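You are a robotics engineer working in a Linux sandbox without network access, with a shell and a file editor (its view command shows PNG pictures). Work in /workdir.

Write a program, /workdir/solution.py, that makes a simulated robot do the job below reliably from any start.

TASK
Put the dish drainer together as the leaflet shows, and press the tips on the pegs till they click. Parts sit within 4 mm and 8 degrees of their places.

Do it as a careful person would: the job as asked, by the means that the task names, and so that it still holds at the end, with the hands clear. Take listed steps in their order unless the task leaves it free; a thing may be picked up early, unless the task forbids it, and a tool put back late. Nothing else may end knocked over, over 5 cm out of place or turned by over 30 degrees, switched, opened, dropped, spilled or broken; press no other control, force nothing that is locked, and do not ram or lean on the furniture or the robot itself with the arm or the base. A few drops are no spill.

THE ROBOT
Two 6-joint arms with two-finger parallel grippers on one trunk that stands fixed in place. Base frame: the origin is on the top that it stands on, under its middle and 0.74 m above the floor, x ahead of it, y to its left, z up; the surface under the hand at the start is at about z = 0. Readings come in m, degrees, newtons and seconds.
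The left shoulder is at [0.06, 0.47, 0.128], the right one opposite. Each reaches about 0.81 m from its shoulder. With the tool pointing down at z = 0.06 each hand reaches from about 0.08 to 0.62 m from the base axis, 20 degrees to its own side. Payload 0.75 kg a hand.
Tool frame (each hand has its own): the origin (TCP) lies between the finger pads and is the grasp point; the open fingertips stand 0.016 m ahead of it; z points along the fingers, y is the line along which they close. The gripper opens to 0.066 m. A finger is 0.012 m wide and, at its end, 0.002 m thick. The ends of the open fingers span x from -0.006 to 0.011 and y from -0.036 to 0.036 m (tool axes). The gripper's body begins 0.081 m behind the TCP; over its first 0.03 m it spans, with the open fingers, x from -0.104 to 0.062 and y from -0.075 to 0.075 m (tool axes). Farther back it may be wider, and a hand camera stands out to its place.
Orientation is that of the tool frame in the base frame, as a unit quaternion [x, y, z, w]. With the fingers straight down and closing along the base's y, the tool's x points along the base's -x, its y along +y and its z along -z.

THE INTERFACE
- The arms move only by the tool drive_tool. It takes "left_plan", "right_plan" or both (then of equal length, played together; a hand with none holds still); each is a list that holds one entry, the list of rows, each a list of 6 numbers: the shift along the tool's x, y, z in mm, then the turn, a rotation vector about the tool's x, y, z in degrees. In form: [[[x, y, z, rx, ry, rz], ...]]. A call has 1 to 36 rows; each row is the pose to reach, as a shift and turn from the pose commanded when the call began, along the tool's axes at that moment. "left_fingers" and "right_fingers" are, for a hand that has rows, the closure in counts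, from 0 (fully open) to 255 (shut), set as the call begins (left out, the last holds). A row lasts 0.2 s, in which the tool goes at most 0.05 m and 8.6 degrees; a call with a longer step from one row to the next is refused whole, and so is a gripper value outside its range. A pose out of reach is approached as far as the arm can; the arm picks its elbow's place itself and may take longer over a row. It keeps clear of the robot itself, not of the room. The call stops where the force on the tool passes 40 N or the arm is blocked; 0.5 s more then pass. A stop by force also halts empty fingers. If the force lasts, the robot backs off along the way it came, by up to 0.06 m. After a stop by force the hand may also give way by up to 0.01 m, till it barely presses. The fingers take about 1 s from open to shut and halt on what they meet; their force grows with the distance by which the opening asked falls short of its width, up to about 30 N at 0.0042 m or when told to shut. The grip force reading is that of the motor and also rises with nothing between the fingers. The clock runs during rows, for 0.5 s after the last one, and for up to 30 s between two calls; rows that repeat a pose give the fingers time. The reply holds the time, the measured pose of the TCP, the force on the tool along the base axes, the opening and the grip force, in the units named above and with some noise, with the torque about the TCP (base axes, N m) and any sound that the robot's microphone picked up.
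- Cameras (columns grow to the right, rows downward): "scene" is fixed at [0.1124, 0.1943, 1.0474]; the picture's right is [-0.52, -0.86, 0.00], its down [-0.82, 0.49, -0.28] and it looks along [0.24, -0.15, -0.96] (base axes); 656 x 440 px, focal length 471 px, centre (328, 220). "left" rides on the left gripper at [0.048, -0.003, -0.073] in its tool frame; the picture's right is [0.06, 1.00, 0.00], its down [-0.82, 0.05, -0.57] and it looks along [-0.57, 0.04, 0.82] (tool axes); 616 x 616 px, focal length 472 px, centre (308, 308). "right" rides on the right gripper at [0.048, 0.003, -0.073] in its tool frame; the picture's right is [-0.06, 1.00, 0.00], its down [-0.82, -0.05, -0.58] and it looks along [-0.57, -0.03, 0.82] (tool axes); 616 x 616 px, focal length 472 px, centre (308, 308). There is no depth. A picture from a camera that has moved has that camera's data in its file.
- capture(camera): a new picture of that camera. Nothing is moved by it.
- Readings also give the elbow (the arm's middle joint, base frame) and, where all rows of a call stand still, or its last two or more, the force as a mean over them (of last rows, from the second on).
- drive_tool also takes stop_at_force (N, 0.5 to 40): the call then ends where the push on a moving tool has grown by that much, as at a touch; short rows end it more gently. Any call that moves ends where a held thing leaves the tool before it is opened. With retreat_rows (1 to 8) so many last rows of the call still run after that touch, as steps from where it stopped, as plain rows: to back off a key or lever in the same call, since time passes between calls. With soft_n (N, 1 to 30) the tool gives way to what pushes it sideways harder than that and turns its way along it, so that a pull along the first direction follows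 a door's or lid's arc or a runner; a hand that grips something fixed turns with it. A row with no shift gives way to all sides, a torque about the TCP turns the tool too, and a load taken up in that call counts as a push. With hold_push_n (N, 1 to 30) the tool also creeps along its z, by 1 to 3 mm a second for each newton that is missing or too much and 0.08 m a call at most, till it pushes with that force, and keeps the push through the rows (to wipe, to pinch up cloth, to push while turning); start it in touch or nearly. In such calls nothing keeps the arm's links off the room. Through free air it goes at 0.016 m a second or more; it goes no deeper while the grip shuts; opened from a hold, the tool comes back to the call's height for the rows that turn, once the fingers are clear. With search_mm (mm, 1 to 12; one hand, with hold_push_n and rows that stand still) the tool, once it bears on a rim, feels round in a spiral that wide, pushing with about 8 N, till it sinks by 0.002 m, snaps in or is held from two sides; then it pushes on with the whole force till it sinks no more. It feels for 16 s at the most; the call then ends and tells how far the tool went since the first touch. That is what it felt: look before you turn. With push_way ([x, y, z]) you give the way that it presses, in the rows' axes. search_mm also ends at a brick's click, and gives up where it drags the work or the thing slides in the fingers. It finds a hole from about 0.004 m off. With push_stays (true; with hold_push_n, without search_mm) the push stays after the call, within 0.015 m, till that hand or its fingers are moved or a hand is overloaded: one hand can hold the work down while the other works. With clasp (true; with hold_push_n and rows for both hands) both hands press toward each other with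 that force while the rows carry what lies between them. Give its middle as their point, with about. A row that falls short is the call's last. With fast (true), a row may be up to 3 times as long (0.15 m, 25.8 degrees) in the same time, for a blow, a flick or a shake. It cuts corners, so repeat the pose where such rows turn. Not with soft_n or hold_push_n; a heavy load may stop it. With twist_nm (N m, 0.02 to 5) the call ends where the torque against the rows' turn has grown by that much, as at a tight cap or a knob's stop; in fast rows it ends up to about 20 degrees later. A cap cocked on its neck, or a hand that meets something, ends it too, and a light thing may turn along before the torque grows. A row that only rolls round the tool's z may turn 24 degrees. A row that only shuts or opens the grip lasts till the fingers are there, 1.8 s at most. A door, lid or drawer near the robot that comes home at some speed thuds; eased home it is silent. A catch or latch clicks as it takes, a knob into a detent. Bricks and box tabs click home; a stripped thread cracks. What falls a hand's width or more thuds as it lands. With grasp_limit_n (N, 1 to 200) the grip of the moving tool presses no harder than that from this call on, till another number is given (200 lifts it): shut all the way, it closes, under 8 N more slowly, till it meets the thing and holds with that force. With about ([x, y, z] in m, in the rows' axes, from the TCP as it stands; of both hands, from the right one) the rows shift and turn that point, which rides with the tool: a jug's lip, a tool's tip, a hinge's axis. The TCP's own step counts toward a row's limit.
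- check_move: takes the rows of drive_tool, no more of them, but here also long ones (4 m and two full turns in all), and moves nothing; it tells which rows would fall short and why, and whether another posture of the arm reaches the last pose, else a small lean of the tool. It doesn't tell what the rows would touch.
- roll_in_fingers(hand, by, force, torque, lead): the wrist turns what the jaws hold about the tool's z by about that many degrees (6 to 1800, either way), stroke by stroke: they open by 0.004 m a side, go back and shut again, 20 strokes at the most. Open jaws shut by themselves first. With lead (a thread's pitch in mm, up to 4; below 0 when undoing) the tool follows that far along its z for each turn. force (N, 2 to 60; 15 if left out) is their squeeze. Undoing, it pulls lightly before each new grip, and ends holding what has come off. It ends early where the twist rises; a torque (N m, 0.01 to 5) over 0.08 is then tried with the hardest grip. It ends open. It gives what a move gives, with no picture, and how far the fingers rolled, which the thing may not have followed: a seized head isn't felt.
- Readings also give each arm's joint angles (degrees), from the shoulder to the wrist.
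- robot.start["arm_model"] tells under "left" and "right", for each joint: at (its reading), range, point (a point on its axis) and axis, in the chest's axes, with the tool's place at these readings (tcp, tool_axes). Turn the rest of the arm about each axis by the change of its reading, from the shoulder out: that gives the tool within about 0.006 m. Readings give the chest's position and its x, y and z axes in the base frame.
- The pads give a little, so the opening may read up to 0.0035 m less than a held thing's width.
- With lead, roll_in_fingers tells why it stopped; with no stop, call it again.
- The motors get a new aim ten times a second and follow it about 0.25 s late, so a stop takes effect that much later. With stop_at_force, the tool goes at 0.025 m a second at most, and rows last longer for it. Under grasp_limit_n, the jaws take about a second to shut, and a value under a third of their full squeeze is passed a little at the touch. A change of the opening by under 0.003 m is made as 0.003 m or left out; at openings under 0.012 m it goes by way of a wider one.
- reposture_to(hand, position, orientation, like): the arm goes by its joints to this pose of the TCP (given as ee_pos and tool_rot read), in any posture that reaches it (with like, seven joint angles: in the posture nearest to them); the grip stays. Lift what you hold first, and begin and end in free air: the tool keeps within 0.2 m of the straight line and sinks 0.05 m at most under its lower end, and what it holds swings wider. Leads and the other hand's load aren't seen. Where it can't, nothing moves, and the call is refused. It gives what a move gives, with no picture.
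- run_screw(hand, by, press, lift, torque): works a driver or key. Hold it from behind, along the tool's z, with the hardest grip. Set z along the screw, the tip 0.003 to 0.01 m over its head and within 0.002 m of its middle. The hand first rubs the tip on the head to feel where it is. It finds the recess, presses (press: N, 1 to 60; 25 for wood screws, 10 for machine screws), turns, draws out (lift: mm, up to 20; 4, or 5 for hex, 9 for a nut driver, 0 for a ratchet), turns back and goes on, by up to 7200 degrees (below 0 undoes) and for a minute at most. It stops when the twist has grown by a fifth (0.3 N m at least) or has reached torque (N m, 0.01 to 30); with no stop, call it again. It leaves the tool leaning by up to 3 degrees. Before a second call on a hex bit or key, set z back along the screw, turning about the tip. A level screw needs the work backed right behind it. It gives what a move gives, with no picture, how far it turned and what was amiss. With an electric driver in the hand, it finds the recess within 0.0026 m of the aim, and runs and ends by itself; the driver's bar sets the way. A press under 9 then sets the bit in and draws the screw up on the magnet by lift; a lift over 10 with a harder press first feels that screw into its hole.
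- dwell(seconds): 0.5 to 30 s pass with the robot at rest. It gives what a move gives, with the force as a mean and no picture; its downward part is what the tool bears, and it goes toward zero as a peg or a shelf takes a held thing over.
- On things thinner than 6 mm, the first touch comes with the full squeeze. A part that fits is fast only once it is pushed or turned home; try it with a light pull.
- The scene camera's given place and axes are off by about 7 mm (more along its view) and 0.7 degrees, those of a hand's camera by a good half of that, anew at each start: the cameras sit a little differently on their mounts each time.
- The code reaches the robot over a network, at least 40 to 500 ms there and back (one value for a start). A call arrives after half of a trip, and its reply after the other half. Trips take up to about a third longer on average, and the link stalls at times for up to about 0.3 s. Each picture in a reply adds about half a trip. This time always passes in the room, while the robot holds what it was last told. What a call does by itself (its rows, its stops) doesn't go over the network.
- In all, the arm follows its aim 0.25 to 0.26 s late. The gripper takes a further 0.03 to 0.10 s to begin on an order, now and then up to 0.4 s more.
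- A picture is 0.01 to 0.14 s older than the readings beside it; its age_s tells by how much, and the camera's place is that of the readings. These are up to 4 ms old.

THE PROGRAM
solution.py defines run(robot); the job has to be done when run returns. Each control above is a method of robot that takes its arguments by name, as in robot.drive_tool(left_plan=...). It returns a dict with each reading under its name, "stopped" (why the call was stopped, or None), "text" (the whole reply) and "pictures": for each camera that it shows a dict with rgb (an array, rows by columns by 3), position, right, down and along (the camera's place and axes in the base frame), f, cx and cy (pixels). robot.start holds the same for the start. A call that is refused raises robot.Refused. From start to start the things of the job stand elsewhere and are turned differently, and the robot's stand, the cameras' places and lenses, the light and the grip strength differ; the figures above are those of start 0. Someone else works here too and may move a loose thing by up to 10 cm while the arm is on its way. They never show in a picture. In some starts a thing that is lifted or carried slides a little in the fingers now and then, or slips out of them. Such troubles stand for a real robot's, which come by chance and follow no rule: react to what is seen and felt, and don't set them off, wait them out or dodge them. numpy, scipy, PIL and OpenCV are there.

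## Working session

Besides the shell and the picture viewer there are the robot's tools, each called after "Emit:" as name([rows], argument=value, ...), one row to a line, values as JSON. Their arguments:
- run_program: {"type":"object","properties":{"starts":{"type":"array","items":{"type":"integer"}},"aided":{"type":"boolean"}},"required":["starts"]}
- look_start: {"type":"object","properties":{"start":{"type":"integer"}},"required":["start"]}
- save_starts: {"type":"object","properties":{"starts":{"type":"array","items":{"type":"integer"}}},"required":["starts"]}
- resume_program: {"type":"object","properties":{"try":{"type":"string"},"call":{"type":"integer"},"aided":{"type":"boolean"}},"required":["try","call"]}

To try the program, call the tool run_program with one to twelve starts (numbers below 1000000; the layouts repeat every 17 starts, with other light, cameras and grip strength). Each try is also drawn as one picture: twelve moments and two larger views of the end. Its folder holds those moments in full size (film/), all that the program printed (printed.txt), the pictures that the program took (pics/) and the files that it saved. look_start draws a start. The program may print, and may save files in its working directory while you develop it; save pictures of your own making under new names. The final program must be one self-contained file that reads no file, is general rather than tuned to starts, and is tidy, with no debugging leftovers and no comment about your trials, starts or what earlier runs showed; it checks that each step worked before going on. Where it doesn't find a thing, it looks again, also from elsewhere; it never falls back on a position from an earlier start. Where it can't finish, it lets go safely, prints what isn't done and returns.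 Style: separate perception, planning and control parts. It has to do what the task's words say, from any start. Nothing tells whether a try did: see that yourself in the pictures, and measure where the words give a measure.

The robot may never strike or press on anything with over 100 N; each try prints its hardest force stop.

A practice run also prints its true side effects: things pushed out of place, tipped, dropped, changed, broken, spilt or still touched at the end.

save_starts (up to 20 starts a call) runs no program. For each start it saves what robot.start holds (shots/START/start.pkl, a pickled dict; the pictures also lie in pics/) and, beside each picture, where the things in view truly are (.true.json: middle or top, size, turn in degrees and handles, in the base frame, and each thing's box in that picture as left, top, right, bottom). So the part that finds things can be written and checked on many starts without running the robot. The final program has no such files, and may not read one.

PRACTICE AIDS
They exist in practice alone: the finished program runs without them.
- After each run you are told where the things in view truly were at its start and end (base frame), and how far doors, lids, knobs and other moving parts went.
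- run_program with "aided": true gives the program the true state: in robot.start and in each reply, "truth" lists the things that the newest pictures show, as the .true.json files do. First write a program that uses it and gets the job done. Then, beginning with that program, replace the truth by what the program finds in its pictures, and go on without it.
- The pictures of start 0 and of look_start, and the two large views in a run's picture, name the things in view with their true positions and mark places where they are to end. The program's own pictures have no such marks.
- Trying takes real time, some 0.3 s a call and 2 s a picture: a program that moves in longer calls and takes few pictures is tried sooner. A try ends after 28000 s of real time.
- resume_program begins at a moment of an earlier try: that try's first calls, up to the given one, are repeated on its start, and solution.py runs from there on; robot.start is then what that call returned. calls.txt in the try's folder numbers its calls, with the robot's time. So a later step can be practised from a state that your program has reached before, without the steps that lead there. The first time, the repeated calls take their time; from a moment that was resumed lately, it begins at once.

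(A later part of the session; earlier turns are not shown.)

```bash
cd /workdir; cat src/g_planner.py src/h_grasps.py src/i_arm.py
```

```text
# ======================================================================================
# Planning 1: room for the arm, routes through free air and places to look from.
# ======================================================================================

PALM_BALLS, FOREARM_BALLS, UPPER_ARM_BALLS = PALM.balls(), FOREARM.balls(), UPPER_ARM.balls()
JOINT_REACH = np.array([0.55, 0.55, 0.5, 0.3, 0.3, 0.11])  # metres that the hand goes for each radian, at most
FREE_AIR = 0.025
UNSEEN = {'leaflet': UNSEEN_LEAFLET, **dict.fromkeys(('base', 'hoop holder', 'peg holder', 'cup'), UNSEEN_PARTS)}


def hand_body(gap):
    y = gap / 2 / MM
    return Body(Prism((-8, -y - 10, -10), (16, y + 10, 16)), Prism((-21, -y - 29, -74), (29, y + 29, -10)))


def stride(a, b):
    return np.linalg.norm((b - a) * JOINT_REACH, axis=-1)


class Planner:
    def __init__(self, world, side):
        self.world, self.side, self.linkage = world, side, world.linkages[side]
        self.random = np.random.default_rng(SIDES.index(side))

    def obstacles(self, without=None):
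        """Bodies with their poses: the room, where lost things may stand, and the things that no hand holds."""
        world = self.world
        unseen = {UNSEEN[world.kinds[name]] for name in world.lost if world.kinds[name] in UNSEEN}
        return [(body, np.eye(4)) for body in (BEYOND_TABLE, *unseen)] + [
            (BODIES[world.kinds[name]], world.pose(name)) for name in world.known()
            if name != without and world.belief.parent[name] not in SIDES]

    def other_arm(self):
        """The other arm with its hand and load, as it stands and in the postures that it has claimed."""
        world, side = self.world, other(self.side)
        bodies, load = [], world.load(side)
        for q in [world.belief.joints(side), *world.claims[side]]:
            tool = world.linkages[side].tool(q)
            bodies += world.arm_bodies(side, q) + [(hand_body(world.gaps[side]), tool)]
            if load:
                bodies.append((BODIES[world.kinds[load]], tool @ world.belief.local[load]))
        return bodies

    def load_balls(self):
        name = self.world.load(self.side)
        if name is None:
            return np.zeros((0, 4))
        body = BODIES[self.world.kinds[name]]
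        return moved(self.world.belief.local[name], Prism(body.low / MM, body.high / MM).balls(0.005))

    def clearance(self, q, obstacles, gap=None, load=np.zeros((0, 4)), robot=()):
        """The least gap between this arm and anything else, for each row of joint angles.

        The robot's own parts count as nearer than they are, since it keeps its distance from itself."""
        frames = self.linkage.frames(q)
        tool = frames[-1] @ Linkage.FLANGE
        fingers = finger_balls(self.world.gaps[self.side] if gap is None else gap)
        bulk = moved(tool, np.vstack([PALM_BALLS, fingers[::9], load]))
        balls = np.concatenate([moved(tool, np.vstack([fingers, PALM_BALLS + [0, 0, 0, 0.004], load])),
                                moved(frames[2], FOREARM_BALLS)], 1)
        least = (balls[..., 2] - balls[..., 3]).min(1)
        for body, T in obstacles:
            least = np.minimum(least, body.gaps(moved(inverse(T), balls)).min(1))
        for body, T in robot:
            least = np.minimum(least, body.gaps(moved(inverse(T), balls), 0.09).min(1) - 0.02)
        for body, T in self.world.fixed_bodies():
            least = np.minimum(least, body.gaps(moved(inverse(T), bulk), 0.08).min(1) - 0.01)
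        least = np.minimum(least, UPPER_ARM.gaps(moved(np.linalg.inv(frames[1]), bulk)).min(1))
        far_from_wrist = np.linalg.norm(bulk[0, :, :3] - frames[2][0, :3, 3], axis=1) > 0.095
        folded = FOREARM.gaps(moved(np.linalg.inv(frames[2]), bulk[:, far_from_wrist])).min(1)
        return np.minimum(least, np.where(folded < 0.008, folded - 0.008, 1.0))

    def route(self, goal, heed_other=True):
        """Corners of a way by the joints from where the arm is to the goal, or None."""
        start = self.world.belief.joints(self.side)
        obstacles, load, robot = self.obstacles(), self.load_balls(), self.other_arm() if heed_other else ()
        ends = self.clearance(np.array([start, goal]), obstacles, None, load, robot)
        if ends[1] < -0.008:
            return None

        def is_free(corners):
            legs = [np.linspace(a, b, int(stride(a, b) / 0.014) + 2) for a, b in zip(corners, corners[1:])]
            q = np.vstack(legs)
            gone = np.r_[0, np.cumsum(stride(q[:-1], q[1:]))]
            needed = np.minimum(FREE_AIR, np.minimum(ends[0] + 0.15 * gone, ends[1] + 0.15 * (gone[-1] - gone))) - 0.002
            return all((self.clearance(q[k::4], obstacles, None, load, robot) > needed[k::4]).all()
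                       for k in range(min(4, len(q))))

        def lifted(q, degrees):
            return np.clip(q - np.radians([0, degrees, 0, 0, 0, 0]), *self.linkage.limits.T)

        def higher(q, height):
            p = self.linkage.solve(raised(self.linkage.tool(q), height))
            return p if self.linkage.room(p) > 0 and np.abs(p - q).max() < 1 else lifted(q, np.degrees(height / 0.55))
        heights = (0, 0.04, 0.09, 0.16)
        ways = [[start] + [higher(start, a)] * (a > 0) + [higher(goal, b)] * (b > 0) + [goal]
                for a in heights for b in heights]
        ways.sort(key=lambda way: sum(map(stride, way, way[1:])))
        for _ in range(60):
            a, b = higher(start, self.random.uniform(0, 0.12)), higher(goal, self.random.uniform(0, 0.12))
            detour = a + (b - a) * self.random.uniform(0, 1, 6) + self.random.normal([0, -0.35, 0.2, 0, 0, 0], 0.3)
            if self.linkage.room(detour) > 0:
                ways.append([start, a, detour, b, goal])
        return next((way[1:] for way in ways if is_free(way)), None)

    def view_postures(self, target, distances, elevations, count=2500):
        """Joint angles from which the camera has a point in the clear upper part of its picture."""
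        azimuth, roll = self.random.uniform(-np.pi, np.pi, (2, count))
        elevation = np.radians(self.random.uniform(*elevations, count))
        aim = about(2, azimuth) @ about(1, np.pi / 2 + elevation) @ about(2, roll)
        aim[:, :3, 3] = target - aim[:, :3, 2] * self.random.uniform(*distances, (count, 1))
        pitch = -9 if self.world.gaps[self.side] > 0.05 else -21
        tool = aim @ spin('x', pitch) @ inverse(self.world.belief.local[f'{self.side} camera'])
        q = self.linkage.solve(tool)
        return q[self.linkage.room(q) > np.radians(6)]

    def free_postures(self, q, most, heed_other=True):
        """Of many postures, the nearest ones that stand in free air."""
        q = q[np.argsort(stride(self.world.belief.joints(self.side), q))]
        obstacles, robot, free = self.obstacles(), self.other_arm() if heed_other else (), []
        for k in range(0, len(q), 80):
            batch = q[k:k + 80]
            free.extend(batch[self.clearance(batch, obstacles, None, self.load_balls(), robot) > FREE_AIR + 0.005])
            if len(free) >= most:
                break
        return free[:most]

    def views_of(self, name, doubt, distances=(0.17, 0.3), elevations=(25, 75), heed_other=True):
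        """Postures for measuring a thing whose pose has this covariance, the most telling first."""
        world, side = self.world, self.side
        shape, T = SHAPES[world.kinds[name]], world.pose(name)
        f, centre, size = world.lenses[side]
        lens = Lens(f, centre, np.zeros(size, np.uint8), UP)
        world.block_fingers(lens, side)
        q = self.view_postures(apply(T, shape.middle), distances, elevations)
        q = self.free_postures(q, 60, heed_other)
        here, covers, rated = world.belief.joints(side), world.covers(side, name), []
        for posture in q[:8] + q[8::5]:
            back = inverse(self.linkage.tool(posture) @ world.belief.local[f'{side} camera'])
            lens.up = back[:3, 2]
            edges = Edges(lens, shape, back @ T, [(cover, back @ place) for cover, place in covers], 120)
            if len(edges) >= 8:
                J = edges.linear(back @ T)[2]
                left = np.linalg.inv(np.linalg.inv(doubt) + J.T @ (J * edges.length[:, None]) / EDGE_RUN)
                error = np.sqrt(np.diag(left) @ np.r_[1, 1, 0.3, np.full(3, 0.04 ** 2)])
                rated.append((np.log(error) + 0.5 * stride(here, posture), posture))
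        return [posture for _, posture in sorted(rated, key=lambda item: item[0])]


# ======================================================================================
# Planning 2: how to hold a part so that it can be taken where it is and put where it belongs.
# ======================================================================================

FINGERS_DOWN = pose(rotation=np.diag([-1.0, 1.0, -1.0]))
BACK_OFF = 0.05   # the hand comes in along its fingers from this far
HOVER = 0.016     # a part is carried in and out this far over the rim that it has to clear


class Grasp:
    """A tool pose in a part's frame: the pads meet at the point (mm), depth ahead of the TCP."""

    def __init__(self, point, width, yaw=0.0, pitch=0.0, roll=0.0, depth=8.0, cost=0.0):
        self.point, self.width = np.array(point) * MM, width * MM
        self.tool = (pose(self.point) @ spin('z', yaw) @ FINGERS_DOWN @ spin('x', roll) @ spin('y', pitch)
                     @ pose((-PAD_X, 0, -depth * MM)))
        self.cost = cost + (pitch / 40) ** 2 + (roll / 35) ** 2
        self.wide, self.ajar = min(FULL_GAP, self.width + 18 * MM), self.width + 8 * MM


def hoop_grasps(height):
    leans = np.arange(-50, 51, 12.5)
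    return [Grasp((0, 0, height - 3), 6, 90, pitch, roll, 7) for pitch in leans for roll in leans]


PITCHES = np.arange(-70, 71, 10)
GRASPS = {
    'tall hoop': hoop_grasps(108), 'low hoop': hoop_grasps(71),
    'peg': [Grasp((0, 0, 92), 15, 0, pitch, depth=9) for pitch in PITCHES],
    'tip': [Grasp((0, 0, 13), 20, 0, pitch, depth=10) for pitch in PITCHES],
    'cup': [Grasp((0, 0, 74), 52, 90, pitch) for pitch in PITCHES]
           + [Grasp((0, 38.5, 80), 3, yaw, pitch, cost=1.5) for pitch in PITCHES for yaw in (0, 180)],
    'divider': [Grasp((0, 0, 101), 4, 0, pitch) for pitch in PITCHES]
               + [Grasp((0, 0, 97), 44.5, 90, pitch, depth=10, cost=1.5) for pitch in PITCHES],
}
SYMMETRIES = {kind: about(2, np.radians(np.arange(0, 360, 15 if kind in ('peg', 'tip') else 180))) for kind in GRASPS}


class Seat:
    """A place for a part: its pose on a parent (None: the table) and how deep it goes in."""

    def __init__(self, parent, local, depth_mm):
        self.parent, self.local, self.depth = parent, local, depth_mm * MM

    def pose(self, world):
        return world.pose(self.parent) @ self.local


class Transfer:
    """One hand's way to take a part that it can then seat. turned: the part's turn in itself under the grasp."""

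    def __init__(self, cost, side, name, grasp, turned, seat):
        self.cost, self.side, self.name, self.grasp, self.turned, self.seat = cost, side, name, grasp, turned, seat


class Stance:
    """Rates the tool poses at one end of a transfer, for each grasp and each turn of the part in itself."""

    def __init__(self, planner, name, grasps, T, depth, taking):
        kind = planner.world.kinds[name]
        self.planner, self.grasps, self.turns, self.taking = planner, grasps, SYMMETRIES[kind], taking
        self.obstacles, self.part = planner.obstacles(without=name), [(BODIES[kind], T)]
        tools = T @ self.turns[None] @ np.array([grasp.tool for grasp in grasps])[:, None]
        self.q = planner.linkage.solve(np.stack(stations(tools, depth), 2))
        room = np.degrees(planner.linkage.room(self.q).min(2))
        smooth = np.abs(self.q - self.q[:, :, :1]).max((2, 3)) < 0.9
        twist = 0.1 * self.q[:, :, 0, 3] ** 2 + 0.03 * self.q[:, :, 0, 5] ** 2
        self.bound = np.where((room > 2) & smooth, (np.maximum(22 - room, 0) / 12) ** 2 + twist, np.inf)

    def best(self, g):
        """The least cost of a grasp here, and the turn that gives it."""
        order = np.argsort(self.bound[g])[:12]
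        order = order[np.isfinite(self.bound[g, order])]
        if not len(order):
            return np.inf, None
        q, gap = self.q[g, order], self.grasps[g].wide if self.taking else self.grasps[g].ajar
        gaps = self.planner.clearance(q.reshape(-1, 6), self.obstacles, gap).reshape(len(order), -1).min(1)
        fits = self.planner.clearance(q[:, 0], self.part, gap) > 0
        cost = self.bound[g, order] + (np.maximum(0.012 - gaps, 0) / 0.006) ** 2
        cost = np.where(fits & (gaps > 0.001), cost, np.inf)
        return cost.min(), self.turns[order[cost.argmin()]]


def stations(tool, depth):
    """Poses on the two ways to and from a grasp: straight up with the part, and along the fingers without it."""
    return ([raised(tool, height) for height in np.linspace(0, depth + HOVER, 4)]
            + [tool @ pose((0, 0, -back)) for back in np.linspace(0, BACK_OFF, 4)[1:]])


def plan_transfer(planner, name, start, depth, seat, limit=np.inf):
    """The best transfer of a part that stands at start, depth deep in something; None if none beats the limit."""
    grasps = GRASPS[planner.world.kinds[name]]
    source = Stance(planner, name, grasps, start, depth, True)
    target = Stance(planner, name, grasps, seat.pose(planner.world), seat.depth, False)
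    own = np.array([grasp.cost for grasp in grasps])
    bounds, best = own + source.bound.min(1) + target.bound.min(1), None
    for g in np.argsort(bounds):
        if bounds[g] >= limit:
            break
        cost = own[g] + target.best(g)[0]
        if cost + source.bound[g].min() < limit:
            more, turned = source.best(g)
            if cost + more < limit:
                limit = cost + more
                best = Transfer(limit, planner.side, name, grasps[g], turned, seat)
    return best


def plan_seating(planner, grasp, seat):
    """The cost and the best turn in itself for seating the part as it really lies in the hand."""
    name, held = planner.world.load(planner.side), copy.copy(grasp)
    held.tool = inverse(planner.world.belief.local[name])
    return Stance(planner, name, [held], seat.pose(planner.world), seat.depth, False).best(0)


# ======================================================================================
# Control 1: one arm. Postures are true joint angles; offsets, sag and friction are made up for here.
# ======================================================================================

FRICTION = np.radians([0.28, 0.6, 0.43, 0.12, 0.13, 0.25])  # how far each joint trails its aim
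STIFFNESS = np.array([80.0, 265.0, 270.0, 35.0, 70.0, 15.0])  # N m for each radian
# How far each joint sags under the upper arm, the forearm and the hand when these stand out level.
SAG = np.radians([[0, 0, 0], [0.9, 0.55, 0], [0, 0.63, 0.1], [0, 0, 0.6], [0, 0, 0.3], [0, 0, 0]])


class Failed(Exception):
    """A step didn't work out; the message says what was seen or felt."""


class Arm:
    """aim: the commanded joint angles. bias: how far they lie from the readings, beyond sag and friction."""

    def __init__(self, robot, world, side):
        self.robot, self.world, self.side = robot, world, side
        self.linkage, self.planner = world.linkages[side], Planner(world, side)
        self.reply, self.bias = robot.start, np.zeros(6)
        self.lose_aim()

    @property
    def joints(self):
        return self.world.belief.joints(self.side)

    @property
    def tool(self):
        return self.world.pose(self.side)

    @property
    def gap(self):
        return self.world.gaps[self.side]

    def lose_aim(self):
        self.aim, self.aim_is_sure = self.world.belief.angles[self.side].copy(), False

    def call(self, control, **arguments):
        try:
            self.reply = control(**arguments)
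        except self.robot.Refused as refusal:
            raise Failed(f'the {self.side} arm refused a move: {refusal}') from None
        self.world.read(self.reply)
        if self.reply['stopped'] or 'out of reach' in self.reply['text']:
            self.lose_aim()
            raise Failed(f'the {self.side} arm stopped: {self.reply["stopped"] or "out of reach"}')

    def restate_aim(self):
        """Rows count from the commanded pose, which no reading gives; this sets it outright."""
        T = self.linkage.tool(self.aim)
        self.call(self.robot.reposture_to, hand=self.side, position=T[:3, 3].tolist(),
                  orientation=Rotation.from_matrix(T[:3, :3]).as_quat().tolist(),
                  like=list(self.reply[f'{self.side}_joint angles']))
        self.aim_is_sure = True

    def send(self, aims, **options):
        """Takes the command through these joint angles, with rows in between where a step is too long."""
        fine = [self.aim]
        for aim in aims:
            step = step_of(inverse(self.linkage.tool(fine[-1])) @ self.linkage.tool(aim))
            count = int(max(np.linalg.norm(step[:3]) / 0.042, np.linalg.norm(step[3:]) / np.radians(7.2))) + 1
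            fine.extend(np.linspace(fine[-1], aim, count + 1)[1:])
        for k in range(1, len(fine), 20):
            back = inverse(self.linkage.tool(self.aim))
            steps = np.array([step_of(back @ T) for T in self.linkage.tool(np.array(fine[k:k + 20]))])
            rows = np.c_[steps[:, :3] / MM, np.degrees(steps[:, 3:])].round(3).tolist()
            self.aim = fine[k:k + 20][-1]
            self.call(self.robot.drive_tool, **{f'{self.side}_plan': [rows]}, **options)

    def aim_for(self, q):
        frames = self.linkage.frames(q)
        levers = np.cross(UP, [frames[k][:3, 0] for k in (1, 2, 5)])
        sag = (SAG * (levers @ self.linkage.jacobian(q)[3:]).T).sum(1)
        return q - self.world.belief.offsets[self.side] - sag + self.bias

    def follow(self, path, touching=False, force=np.zeros(3)):
        """Goes through postures, one for each row, with a force (base axes) on what the tool touches."""
        start, way, aims = self.joints, np.zeros(6), []
        wind = self.linkage.jacobian(start)[:3].T @ force / STIFFNESS
        for last, q in zip([start, *path], path):
            way = np.clip(way + (q - last) / np.radians(0.04), -1, 1)
            aims.append(self.aim_for(q) + wind + FRICTION * way)
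        self.send(aims + aims[-1:])
        MOVES.append((self.side, touching, len(path), start, np.array(path[-1]), self.joints, way, aims[-1] - FRICTION * way - path[-1] + self.world.belief.offsets[self.side], self.world.load(self.side)))  # dev
        if not touching:
            self.bias += (0.25 if self.aim_is_sure else 0.7) * (np.abs(way) == 1) * (path[-1] - self.joints)

    def leg(self, a, b, pace):
        """Rows from one posture to another by the joints, easing in and out."""
        T = self.linkage.tool(np.linspace(a, b, 21))
        length = np.linalg.norm(np.diff(T[:, :3, 3], axis=0), axis=1).max() * 20
        angle = np.linalg.norm(turn_vector(T[1:, :3, :3] @ T[:-1, :3, :3].transpose(0, 2, 1)), axis=1).max() * 20
        cruise = max(length / 0.036, angle / np.radians(6.6), 1e-6) / pace
        count = int(np.ceil(cruise)) + (2 if cruise > 2 else 0)
        speed = np.minimum(1, np.minimum(np.arange(count) + 1, count - np.arange(count)) / 2)
        return list(a + (b - a) * (np.cumsum(speed) / speed.sum())[:, None])

    def travel(self, corners):
        corners, pace = [self.joints, *corners], 0.8 if self.world.load(self.side) else 1.0
        self.follow([q for a, b in zip(corners, corners[1:]) for q in self.leg(a, b, pace)])
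        if not self.aim_is_sure:
            self.aim, self.bias = self.aim_for(corners[-1]) - self.bias, np.zeros(6)
            self.restate_aim()

    def line(self, start, goal, step):
        """Postures along the straight line between two poses of the tool."""
        change = step_of(inverse(start) @ goal)
        count = int(np.ceil(max(np.linalg.norm(change[:3]) / step, np.linalg.norm(change[3:]) / np.radians(3), 1e-6)))
        return list(self.linkage.solve(np.array([start @ motion(change * (k + 1) / count) for k in range(count)])))

    def slide(self, goal, step=0.01, touching=False):
        self.follow(self.line(self.tool, goal, step), touching)

    def miss(self, goal, point=(0, 0, 0)):
        return apply(self.tool, point) - apply(goal, point)

    def settle(self, goal, tolerance, point=(0, 0, 0), tries=5):
        """Corrects until a point that rides with the tool is where the goal pose has it."""
        for _ in range(tries):
            twist = turn_vector(goal[:3, :3] @ self.tool[:3, :3].T)
            if np.linalg.norm(self.miss(goal, point) * [1, 1, 0.6]) < tolerance and np.linalg.norm(twist) < 0.015:
                return
            change = self.linkage.solve(goal) - self.joints
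            change[np.abs(change) * JOINT_REACH < 0.35 * tolerance] = 0
            self.follow([self.joints + change])

    def push(self, goal, force):
        """Holds the tool at a pose with this force (base axes) on what it touches."""
        q = self.linkage.solve(goal)
        wind = self.linkage.jacobian(q)[:3].T @ force / STIFFNESS
        self.send([self.aim_for(q) + wind + FRICTION * np.tanh(wind / FRICTION)] * 2)

    def set_gap(self, gap):
        counts = int(np.clip(round(255 * (1 - gap / FULL_GAP)), 0, 255))
        self.send([self.aim] * 2, **{f'{self.side}_fingers': counts})
```

```bash
cd /workdir; cat src/j_scout.py src/k_handle.py src/l_job.py; head -20 src/j_job.py
```

```text
# ======================================================================================
# Control 2: the two arms together, and looking for things with them.
# ======================================================================================

PARKED = np.radians([0, -100, 85, 0, 90, 0])
SURE_SCORE = 0.33


class Crew:
    """Moves the arms without getting in each other's way, and takes the pictures."""

    def __init__(self, robot, world):
        self.robot, self.world = robot, world
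        self.arms = {side: Arm(robot, world, side) for side in SIDES}

    def look(self, camera):
        return self.world.develop(camera, self.robot.capture(camera=camera)['pictures'][camera])

    def may_shift(self, side):
        return not self.world.claims[side]

    def go(self, side, postures):
        """Moves to the first of the postures that has a free way; the other arm makes room if it must and may."""
        arm = self.arms[side]
        for goal in postures[:4]:
            corners = arm.planner.route(goal)
            if corners is None and self.may_shift(other(side)) and arm.planner.route(goal, False) is not None:
                self.park(other(side))
                corners = arm.planner.route(goal)
            if corners is not None:
                arm.travel(corners)
                return True
        return False

    def park(self, side):
        arm = self.arms[side]
        outward = np.radians([25 if side == 'left' else -25, 0, 0, 0, 0, 0])
        for goal in (PARKED, PARKED + outward):
            corners = arm.planner.route(goal) if stride(arm.joints, goal) > 0.05 else []
            if corners is not None:
                return arm.travel(corners) if corners else None

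    def claim(self, side, tools):
        """Clears the other arm out of these poses of a tool, and keeps it out."""
        arm = self.arms[side]
        q = arm.linkage.solve(np.array(tools))
        if arm.planner.clearance(q, [], robot=arm.planner.other_arm()).min() < arm.planner.clearance(q, []).min():
            self.park(other(side))
        self.world.claims[side] = list(q)

    def free_sides(self, point):
        """The hands that can be sent to look at a point, the nearer first."""
        return sorted((side for side in SIDES if self.may_shift(side)), key=lambda side: (
            self.world.load(side) is not None, np.linalg.norm(self.world.linkages[side].shoulder - point)))

    def view(self, side, name, doubt, **ranges):
        """A picture of a thing from a telling place, or None."""
        if self.world.load(side) is None and self.arms[side].gap < FULL_GAP - 3 * MM:
            self.arms[side].set_gap(FULL_GAP)
        postures = self.arms[side].planner.views_of(name, doubt, heed_other=not self.may_shift(other(side)), **ranges)
        return self.look(side) if self.go(side, postures) else None


class Scout:
    """Finds the things, and finds them again when they have been moved."""

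    def __init__(self, crew):
        self.crew, self.world = crew, crew.world

    def survey(self):
        world, crew = self.world, self.crew
        for side in SIDES:
            crew.park(side)
        shot = crew.look('scene')
        hinted = [name for name in world.kinds if name in world.lost and spot(world, shot, name)]
        self.confirm('base', hinted)
        for side in SIDES:
            self.calibrate(side)
        for name in [name for name in world.kinds if world.belief.parent[name] is None and name != 'base']:
            if name != 'leaflet' or name not in hinted:
                self.confirm(name, hinted)
        self.sort_hoops()

    def confirm(self, name, hinted):
        if name not in hinted:
            self.find(name)
        elif not self.check(name):
            self.find(name, [self.world.pose(name)[:3, 3]])

    def check(self, name):
        """Looks at a thing from near by. True if it is there."""
        world = self.world
        reach, scores = SHAPES[world.kinds[name]].reach, []
        for side in self.crew.free_sides(world.pose(name)[:3, 3]) * 2:
            shot = self.crew.view(side, name, spread(5, 3), distances=(0.2 + 0.6 * reach, 0.3 + 0.6 * reach),
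                                  elevations=(40, 80))
            if shot is not None:
                if name in ('base', 'peg holder') and name not in world.ever_found:
                    world.choose_way_round(shot, name)
                scores.append(world.see(shot, name, SURE_SCORE - 0.06 * len(scores)))
                if scores[-1]:
                    world.ever_found.add(name)
                    return True
                if scores.count(0.0) == 2:
                    break
        return False

    def calibrate(self, side, views=5):
        """Looks at the base from unlike postures, which shows the joints' offsets and the camera's mount."""
        arm, done = self.crew.arms[side], []
        for _ in range(views):
            q = arm.planner.view_postures(self.world.pose('base')[:3, 3], (0.25, 0.36), (40, 85))
            q = np.reshape(arm.planner.free_postures(q, 200, heed_other=False), (-1, 6))
            novelty = np.min([np.linalg.norm((q - p) * [1, 1, 1, 1, 1, 0.6], axis=1) for p in done]
                             + [np.full(len(q), 1.3)], 0)
            if self.crew.go(side, q[np.argsort(stride(arm.joints, q) - 2 * novelty)]):
                done.append(arm.joints)
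                if self.world.see(self.crew.look(side), 'base', SURE_SCORE) == 0 and not self.check('base'):
                    self.find('base')

    def sort_hoops(self):
        """Tells the tall hoops from the low ones."""
        world = self.world
        tallness = dict.fromkeys(world.children('hoop holder'), 0.0)
        for side in self.crew.free_sides(world.pose('hoop holder')[:3, 3])[:1] * 4:
            shot = self.crew.view(side, 'hoop 2', spread(5, 3), distances=(0.26, 0.36), elevations=(30, 60))
            if shot is not None and world.see(shot, 'hoop holder'):
                for hoop in tallness:
                    tallness[hoop] += world.tallness(shot, hoop)
                hoops = sorted(tallness, key=tallness.get)
                world.kinds.update(zip(hoops, ['low hoop'] * 2 + ['tall hoop'] * 2))
                note('tallness', tallness)  # dev
                if tallness[hoops[2]] - tallness[hoops[1]] > 0.2:
                    return
        if 'low hoop' not in world.kinds.values():
            raise Failed("the tall hoops couldn't be told from the low ones")

    def find(self, name, ruled_out=()):
        """Looks for a thing that isn't where it was thought to be: from above, then all over with the hands."""
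        world, ruled_out = self.world, list(ruled_out)
        last_place = world.pose(name)[:3, 3] if name in world.ever_found else np.r_[WORK_AREA.mean(0), 0]
        world.lost.add(name)
        for shot in self.search_shots(last_place):
            if spot(world, shot, name, ruled_out):
                if self.check(name):
                    return
                ruled_out.append(world.pose(name)[:3, 3])
                world.lost.add(name)
        raise Failed(f"the {world.kinds[name]} wasn't found")

    def search_shots(self, centre):
        """Pictures that cover more and more of the table, round a centre first."""
        crew = self.crew
        yield crew.look('scene')
        for side in crew.free_sides(centre):
            crew.park(side)
        yield crew.look('scene')
        cells = grid_over(WORK_AREA, 0.04, 0.01)
        worth = 1 / (0.15 + np.linalg.norm(cells - centre, axis=1)) ** 2
        for _ in range(24):
            target = cells[worth.argmax()]
            worth[np.linalg.norm(cells - target, axis=1) < 0.06] *= 0.5
            for side in crew.free_sides(target):
                planner = crew.arms[side].planner
                postures = planner.free_postures(planner.view_postures(target, (0.28, 0.42), (45, 88)), 30, False)
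                if crew.go(side, planner.random.permutation(postures)):
                    shot = crew.look(side)
                    near = np.linalg.norm(cells - self.world.pose('picture')[:3, 3], axis=1) < 0.55
                    worth[near & in_plain_view(self.world, shot, cells)] *= 0.15
                    yield shot
                    break

    def review(self):
        """Checks from above that all stands where it did, and finds what doesn't."""
        world, shot = self.world, self.crew.look('scene')
        loose = [name for name in world.known() if world.belief.parent[name] is None]
        matches = {name: world.match(shot, name, flat_spread(2, 1)) for name in loose}
        for name in [name for name in world.kinds if name in world.lost]:
            self.find(name)
        for name, match in matches.items():
            if match.share > 0.6 and match.score < 0.25:
                world.belief.loosen(name, world.slack(name))
                if not self.check(name):
                    self.find(name)


# ======================================================================================
# Control 3: taking a part, and fitting it into its seat.
# ======================================================================================

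class Missing(Failed):
    """A thing isn't where it was thought to be."""

    def __init__(self, name):
        super().__init__(f"the {name} isn't where it was")
        self.name = name


class Errand:
    """One part's way through one hand."""

    def __init__(self, crew, plan):
        self.crew, self.world, self.belief = crew, crew.world, crew.world.belief
        self.name, self.grasp, self.turned, self.seat = plan.name, plan.grasp, plan.turned, plan.seat
        self.side, self.arm, self.kind = plan.side, crew.arms[plan.side], crew.world.kinds[plan.name]

    # Taking

    def grasp_pose(self, back=0.0):
        return self.world.pose(self.name) @ self.turned @ self.grasp.tool @ pose((0, 0, -back))

    def take(self, depth):
        arm, world, name = self.arm, self.world, self.name
        planned = self.grasp_pose()
        self.crew.claim(self.side, stations(planned, depth)[::3])
        arm.set_gap(self.grasp.wide)
        if not self.crew.go(self.side, [arm.linkage.solve(self.grasp_pose(BACK_OFF))]):
            raise Failed(f'there is no free way to the {name}')
        root = world.chain(name)[0]
        self.belief.loosen(root, world.slack(root) / 4)
        if not world.see_chain(self.crew.look(self.side), name):
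            raise Missing(name)
        if np.linalg.norm(self.grasp_pose()[:3, 3] - planned[:3, 3]) > 0.015:
            raise Failed(f'the {name} has been shifted')
        arm.slide(self.grasp_pose(0.028), 0.012)
        arm.settle(self.grasp_pose(0.028), 0.002)
        arm.slide(self.grasp_pose(), 0.008)
        show('at', arm, self.grasp_pose())  # dev
        if np.linalg.norm(arm.miss(self.grasp_pose())) > 0.007:
            raise Failed(f'the fingers met something on their way to the {name}')
        arm.settle(self.grasp_pose(), 0.0015, tries=2)
        arm.set_gap(0)
        show('closed', arm, self.grasp_pose())  # dev
        if not self.holds():
            raise Missing(name)
        self.belief.attach(name, self.side)
        self.belief.loosen(name, spread(1.2, 2 * world.freedom(name), apply(self.turned, self.grasp.point)))
        arm.slide(raised(arm.tool, depth + HOVER), 0.008)
        self.look_at_load()

    def holds(self):
        return max(1.2 * MM, self.grasp.width - 7 * MM) < self.arm.gap < self.grasp.width + 6 * MM

    def look_at_load(self):
        if not self.holds():
            raise Failed(f'the {self.name} has left the fingers')
        self.world.see(self.crew.look(self.side), self.name)

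    # Fitting

    def over_seat(self, height, aside=(0, 0)):
        """The tool's pose that has the part's foot this high over its seat."""
        return pose((*aside, height)) @ self.seat.pose(self.world) @ self.turned @ inverse(self.belief.local[self.name])

    @property
    def foot(self):
        return self.belief.local[self.name][:3, 3]

    @property
    def height(self):
        return self.arm.miss(self.over_seat(0), self.foot)[2]

    def carry(self):
        """Brings the part over its seat."""
        cost, turned = plan_seating(self.arm.planner, self.grasp, self.seat)
        if not np.isfinite(cost):
            raise Failed(f"the {self.name} can't be seated as it lies in the fingers")
        self.turned = turned
        self.crew.claim(self.side, stations(self.over_seat(0), self.seat.depth)[::3])
        if not self.crew.go(self.side, [self.arm.linkage.solve(self.over_seat(self.seat.depth + HOVER))]):
            raise Failed(f'there is no free way for the {self.name}')
        if not self.holds():
            raise Failed(f'the {self.name} has left the fingers')

    def measure(self, camera_moves):
        """Measures the part against its seat: with its own hand's camera, and with the other's from the side."""
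        world, watcher = self.world, other(self.side)
        chain = world.chain(self.seat.parent)
        self.belief.loosen(self.name, world.slack(self.name) / 9)
        self.belief.loosen(chain[0], world.slack(chain[0]) / 16)
        scores = {name: [] for name in chain + [self.name]}
        for camera in (self.side, watcher):
            if camera == watcher and camera_moves:
                doubt = self.belief.expect(self.seat.parent, self.name)[1]
                shot = self.crew.view(watcher, self.name, doubt, elevations=(20, 55))
            else:
                shot = self.crew.look(camera)
            for name in scores if shot is not None else ():
                scores[name].append(world.see(shot, name))
        note('  rel sd', np.sqrt(np.diag(self.belief.expect(self.seat.parent, self.name)[1]))[:3] * 1000, scores)  # dev
        for name, seen in scores.items():
            if not any(seen) and (0.0 in seen or name == self.name):
                raise Missing(name)

    def enter(self):
        """Lowers the part lightly until it is felt to be in its seat's mouth."""
        arm, rim = self.arm, self.seat.depth
        for attempt in range(6):
            if attempt % 2 == 0:
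                arm.slide(self.over_seat(rim + 0.01), 0.006)
                self.measure(camera_moves=attempt != 2)
            arm.slide(self.over_seat(rim + 0.003), 0.004)
            arm.settle(self.over_seat(rim + 0.003), 0.0009, self.foot)
            show('over', arm, self.over_seat(rim), self.foot)  # dev
            arm.slide(self.over_seat(rim - 0.007), 0.0025, touching=True)
            show('tap', arm, self.over_seat(rim), self.foot)  # dev
            for radius in (0.0015, 0.003):
                if self.height > rim - 0.0038:
                    self.wiggle(rim - 0.007, radius)
                    show('wiggle', arm, self.over_seat(rim), self.foot)  # dev
            if self.height < rim - 0.0038:
                return
        arm.slide(self.over_seat(rim + HOVER), 0.006)
        raise Failed(f"the {self.name} doesn't go into its seat")

    def wiggle(self, height, radius):
        ring = [radius * np.array([np.cos(a), np.sin(a)]) for a in np.linspace(0, 2 * np.pi, 8)]
        tools = [self.over_seat(height, aside) for aside in ring + [(0, 0)]]
        self.arm.follow(list(self.arm.linkage.solve(np.array(tools))), touching=True)

    def lower(self):
        """Goes on down in short steps, and stops where the part doesn't follow."""
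        while self.height > 0.0015:
            before = self.height
            target = max(before - 0.02, -0.003)
            self.arm.slide(self.over_seat(target), 0.005, touching=True)
            show('down', self.arm, self.over_seat(0), self.foot)  # dev
            if self.height > max(target + 0.005, 0.002):
                self.wiggle(max(self.height - 0.008, -0.004), 0.0015)
                show('wiggle', self.arm, self.over_seat(0), self.foot)  # dev
            if self.height > before - 0.001:
                return

    def press(self):
        """Pushes straight down, harder and harder, until the click."""
        arm, drift = self.arm, np.zeros(2)
        for force in range(4, 44, 4):
            arm.push(self.over_seat(self.height, -drift), -force * UP)
            show('press %d' % force, arm, self.over_seat(0), self.foot)  # dev
            if any(sound in arm.reply['text'] for sound in ('snap', 'click')):
                break
            drift += 0.5 * arm.miss(self.over_seat(0), self.foot)[:2]
        else:
            force = None
        arm.follow([arm.joints], touching=True)
        return force is not None

    def release(self):
        arm, seat, name = self.arm, self.seat, self.name
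        arm.set_gap(self.grasp.ajar)
        show('open', arm, self.over_seat(0), self.foot)  # dev
        doubt = spread((1, 1, 3), 2 * self.world.freedom(name))
        self.world.add(name, self.kind, seat.parent, seat.local @ self.turned, doubt)
        arm.slide(arm.tool @ pose((0, 0, -BACK_OFF)))

    def put(self):
        self.carry()
        self.enter()
        if self.kind == 'tip':
            clicked = self.press()
            note('clicked', clicked)  # dev
        else:
            self.lower()
        self.release()


# ======================================================================================
# The job: the leaflet's steps in their order, each checked before the next.
# ======================================================================================

class Job:
    def __init__(self, robot):
        self.world = World(robot)
        self.crew = Crew(robot, self.world)
        self.scout = Scout(self.crew)
        self.fitted = {}

    def steps(self):
        """(kind, seat) for each part. Of the pegs, those far from the holder come first."""
        world = self.world

        def on_base(x, y, top):
            return Seat('base', pose(np.array([x, y, FLOOR_Z]) * MM), top - FLOOR_Z)
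        for x, kind in zip(HOOP_SOCKETS, ['tall hoop'] * 2 + ['low hoop'] * 2):
            yield kind, on_base(x, 0, SOCKET_Z)
        yield 'cup', on_base(*CUP_FRAME, FRAME_Z)
        yield 'divider', Seat('cup', pose((0, 0, 3 * MM)), 86)
        shoulder = world.linkages[self.crew.free_sides(world.pose('peg holder')[:3, 3])[0]].shoulder
        seats = [on_base(x, y, SOCKET_Z) for x, y in PEG_SOCKETS]
        for seat in sorted(seats, key=lambda seat: -np.linalg.norm(seat.pose(world)[:3, 3] - shoulder)):
            yield 'peg', seat
        for peg in [name for name in self.fitted if world.kinds[name] == 'peg']:
            yield 'tip', Seat(peg, pose((0, 0, 108 * MM)), 10)

    def depth_of(self, name):
        return (HOLDER_SOCKET_Z - HOLDER_Z) * MM if self.world.belief.parent[name] else 0.0

    def choose(self, kind, seat):
        world, best = self.world, None
        for name in [name for name in world.known() if world.kinds[name] == kind and name not in self.fitted]:
            for arm in self.crew.arms.values():
                best = plan_transfer(arm.planner, name, world.pose(name), self.depth_of(name), seat,
                                     best.cost if best else np.inf) or best
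        if best is None:
            raise Failed(f'no hand can bring a {kind} to its place')
        return best

    def fit(self, kind, seat):
        world = self.world
        for _ in range(4):
            try:
                self.scout.review()
                plan = self.choose(kind, seat)
                note('=====', plan.name, plan.side, 'lean %.0f cost %.1f' % (180 - lean_of(plan.grasp.tool), plan.cost))  # dev
                errand = Errand(self.crew, plan)
                errand.take(self.depth_of(plan.name))
                errand.put()
                score = world.see_chain(self.crew.look(other(plan.side)), plan.name)
                note('final', plan.name, score, step_of(inverse(seat.local @ errand.turned) @ world.belief.local[plan.name]) * [1000, 1000, 1000, 57, 57, 57])  # dev
                self.fitted[plan.name] = seat
                return
            except Failed as trouble:
                print(trouble)
                note('FAILED', trouble)  # dev
                if world.load(plan.side):
                    raise
                arm = self.crew.arms[plan.side]
                arm.set_gap(plan.grasp.wide)
                arm.slide(arm.tool @ pose((0, 0, -0.04)))
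                world.claims = {side: [] for side in SIDES}
                if isinstance(trouble, Missing) and not self.scout.check(world.chain(trouble.name)[0]):
                    self.scout.find(world.chain(trouble.name)[0])
            finally:
                world.claims = {side: [] for side in SIDES}
        raise Failed(f'a {kind} could not be fitted')

    def do(self):
        if not self.world.ever_found:
            self.scout.survey()
        for number, (kind, seat) in enumerate(self.steps()):
            if number >= len(self.fitted):
                checkpoint(self)  # dev
                self.fit(kind, seat)
        for side in SIDES:
            self.crew.park(side)


def run(robot):
    try:
        Job(robot).do()
    except Failed as trouble:
        print(f'Not finished: {trouble}.')


# ======================================================================================
# Control 2: the two arms together: looking, taking and seating.
# ======================================================================================

PARKED = np.radians([0, -100, 85, 0, 90, 0])


class Failed(Exception):
    """A step didn't work out; the message says what was seen or felt."""


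class Hands:
    def __init__(self, robot, world):
        self.robot, self.world, self.belief = robot, world, world.belief
        self.arms = {side: Arm(robot, world, side) for side in SIDES}

    def go(self, side, postures, may_shift_other=True):
        """Moves to the first of the postures that has a free way; the other arm makes room if it must."""
```

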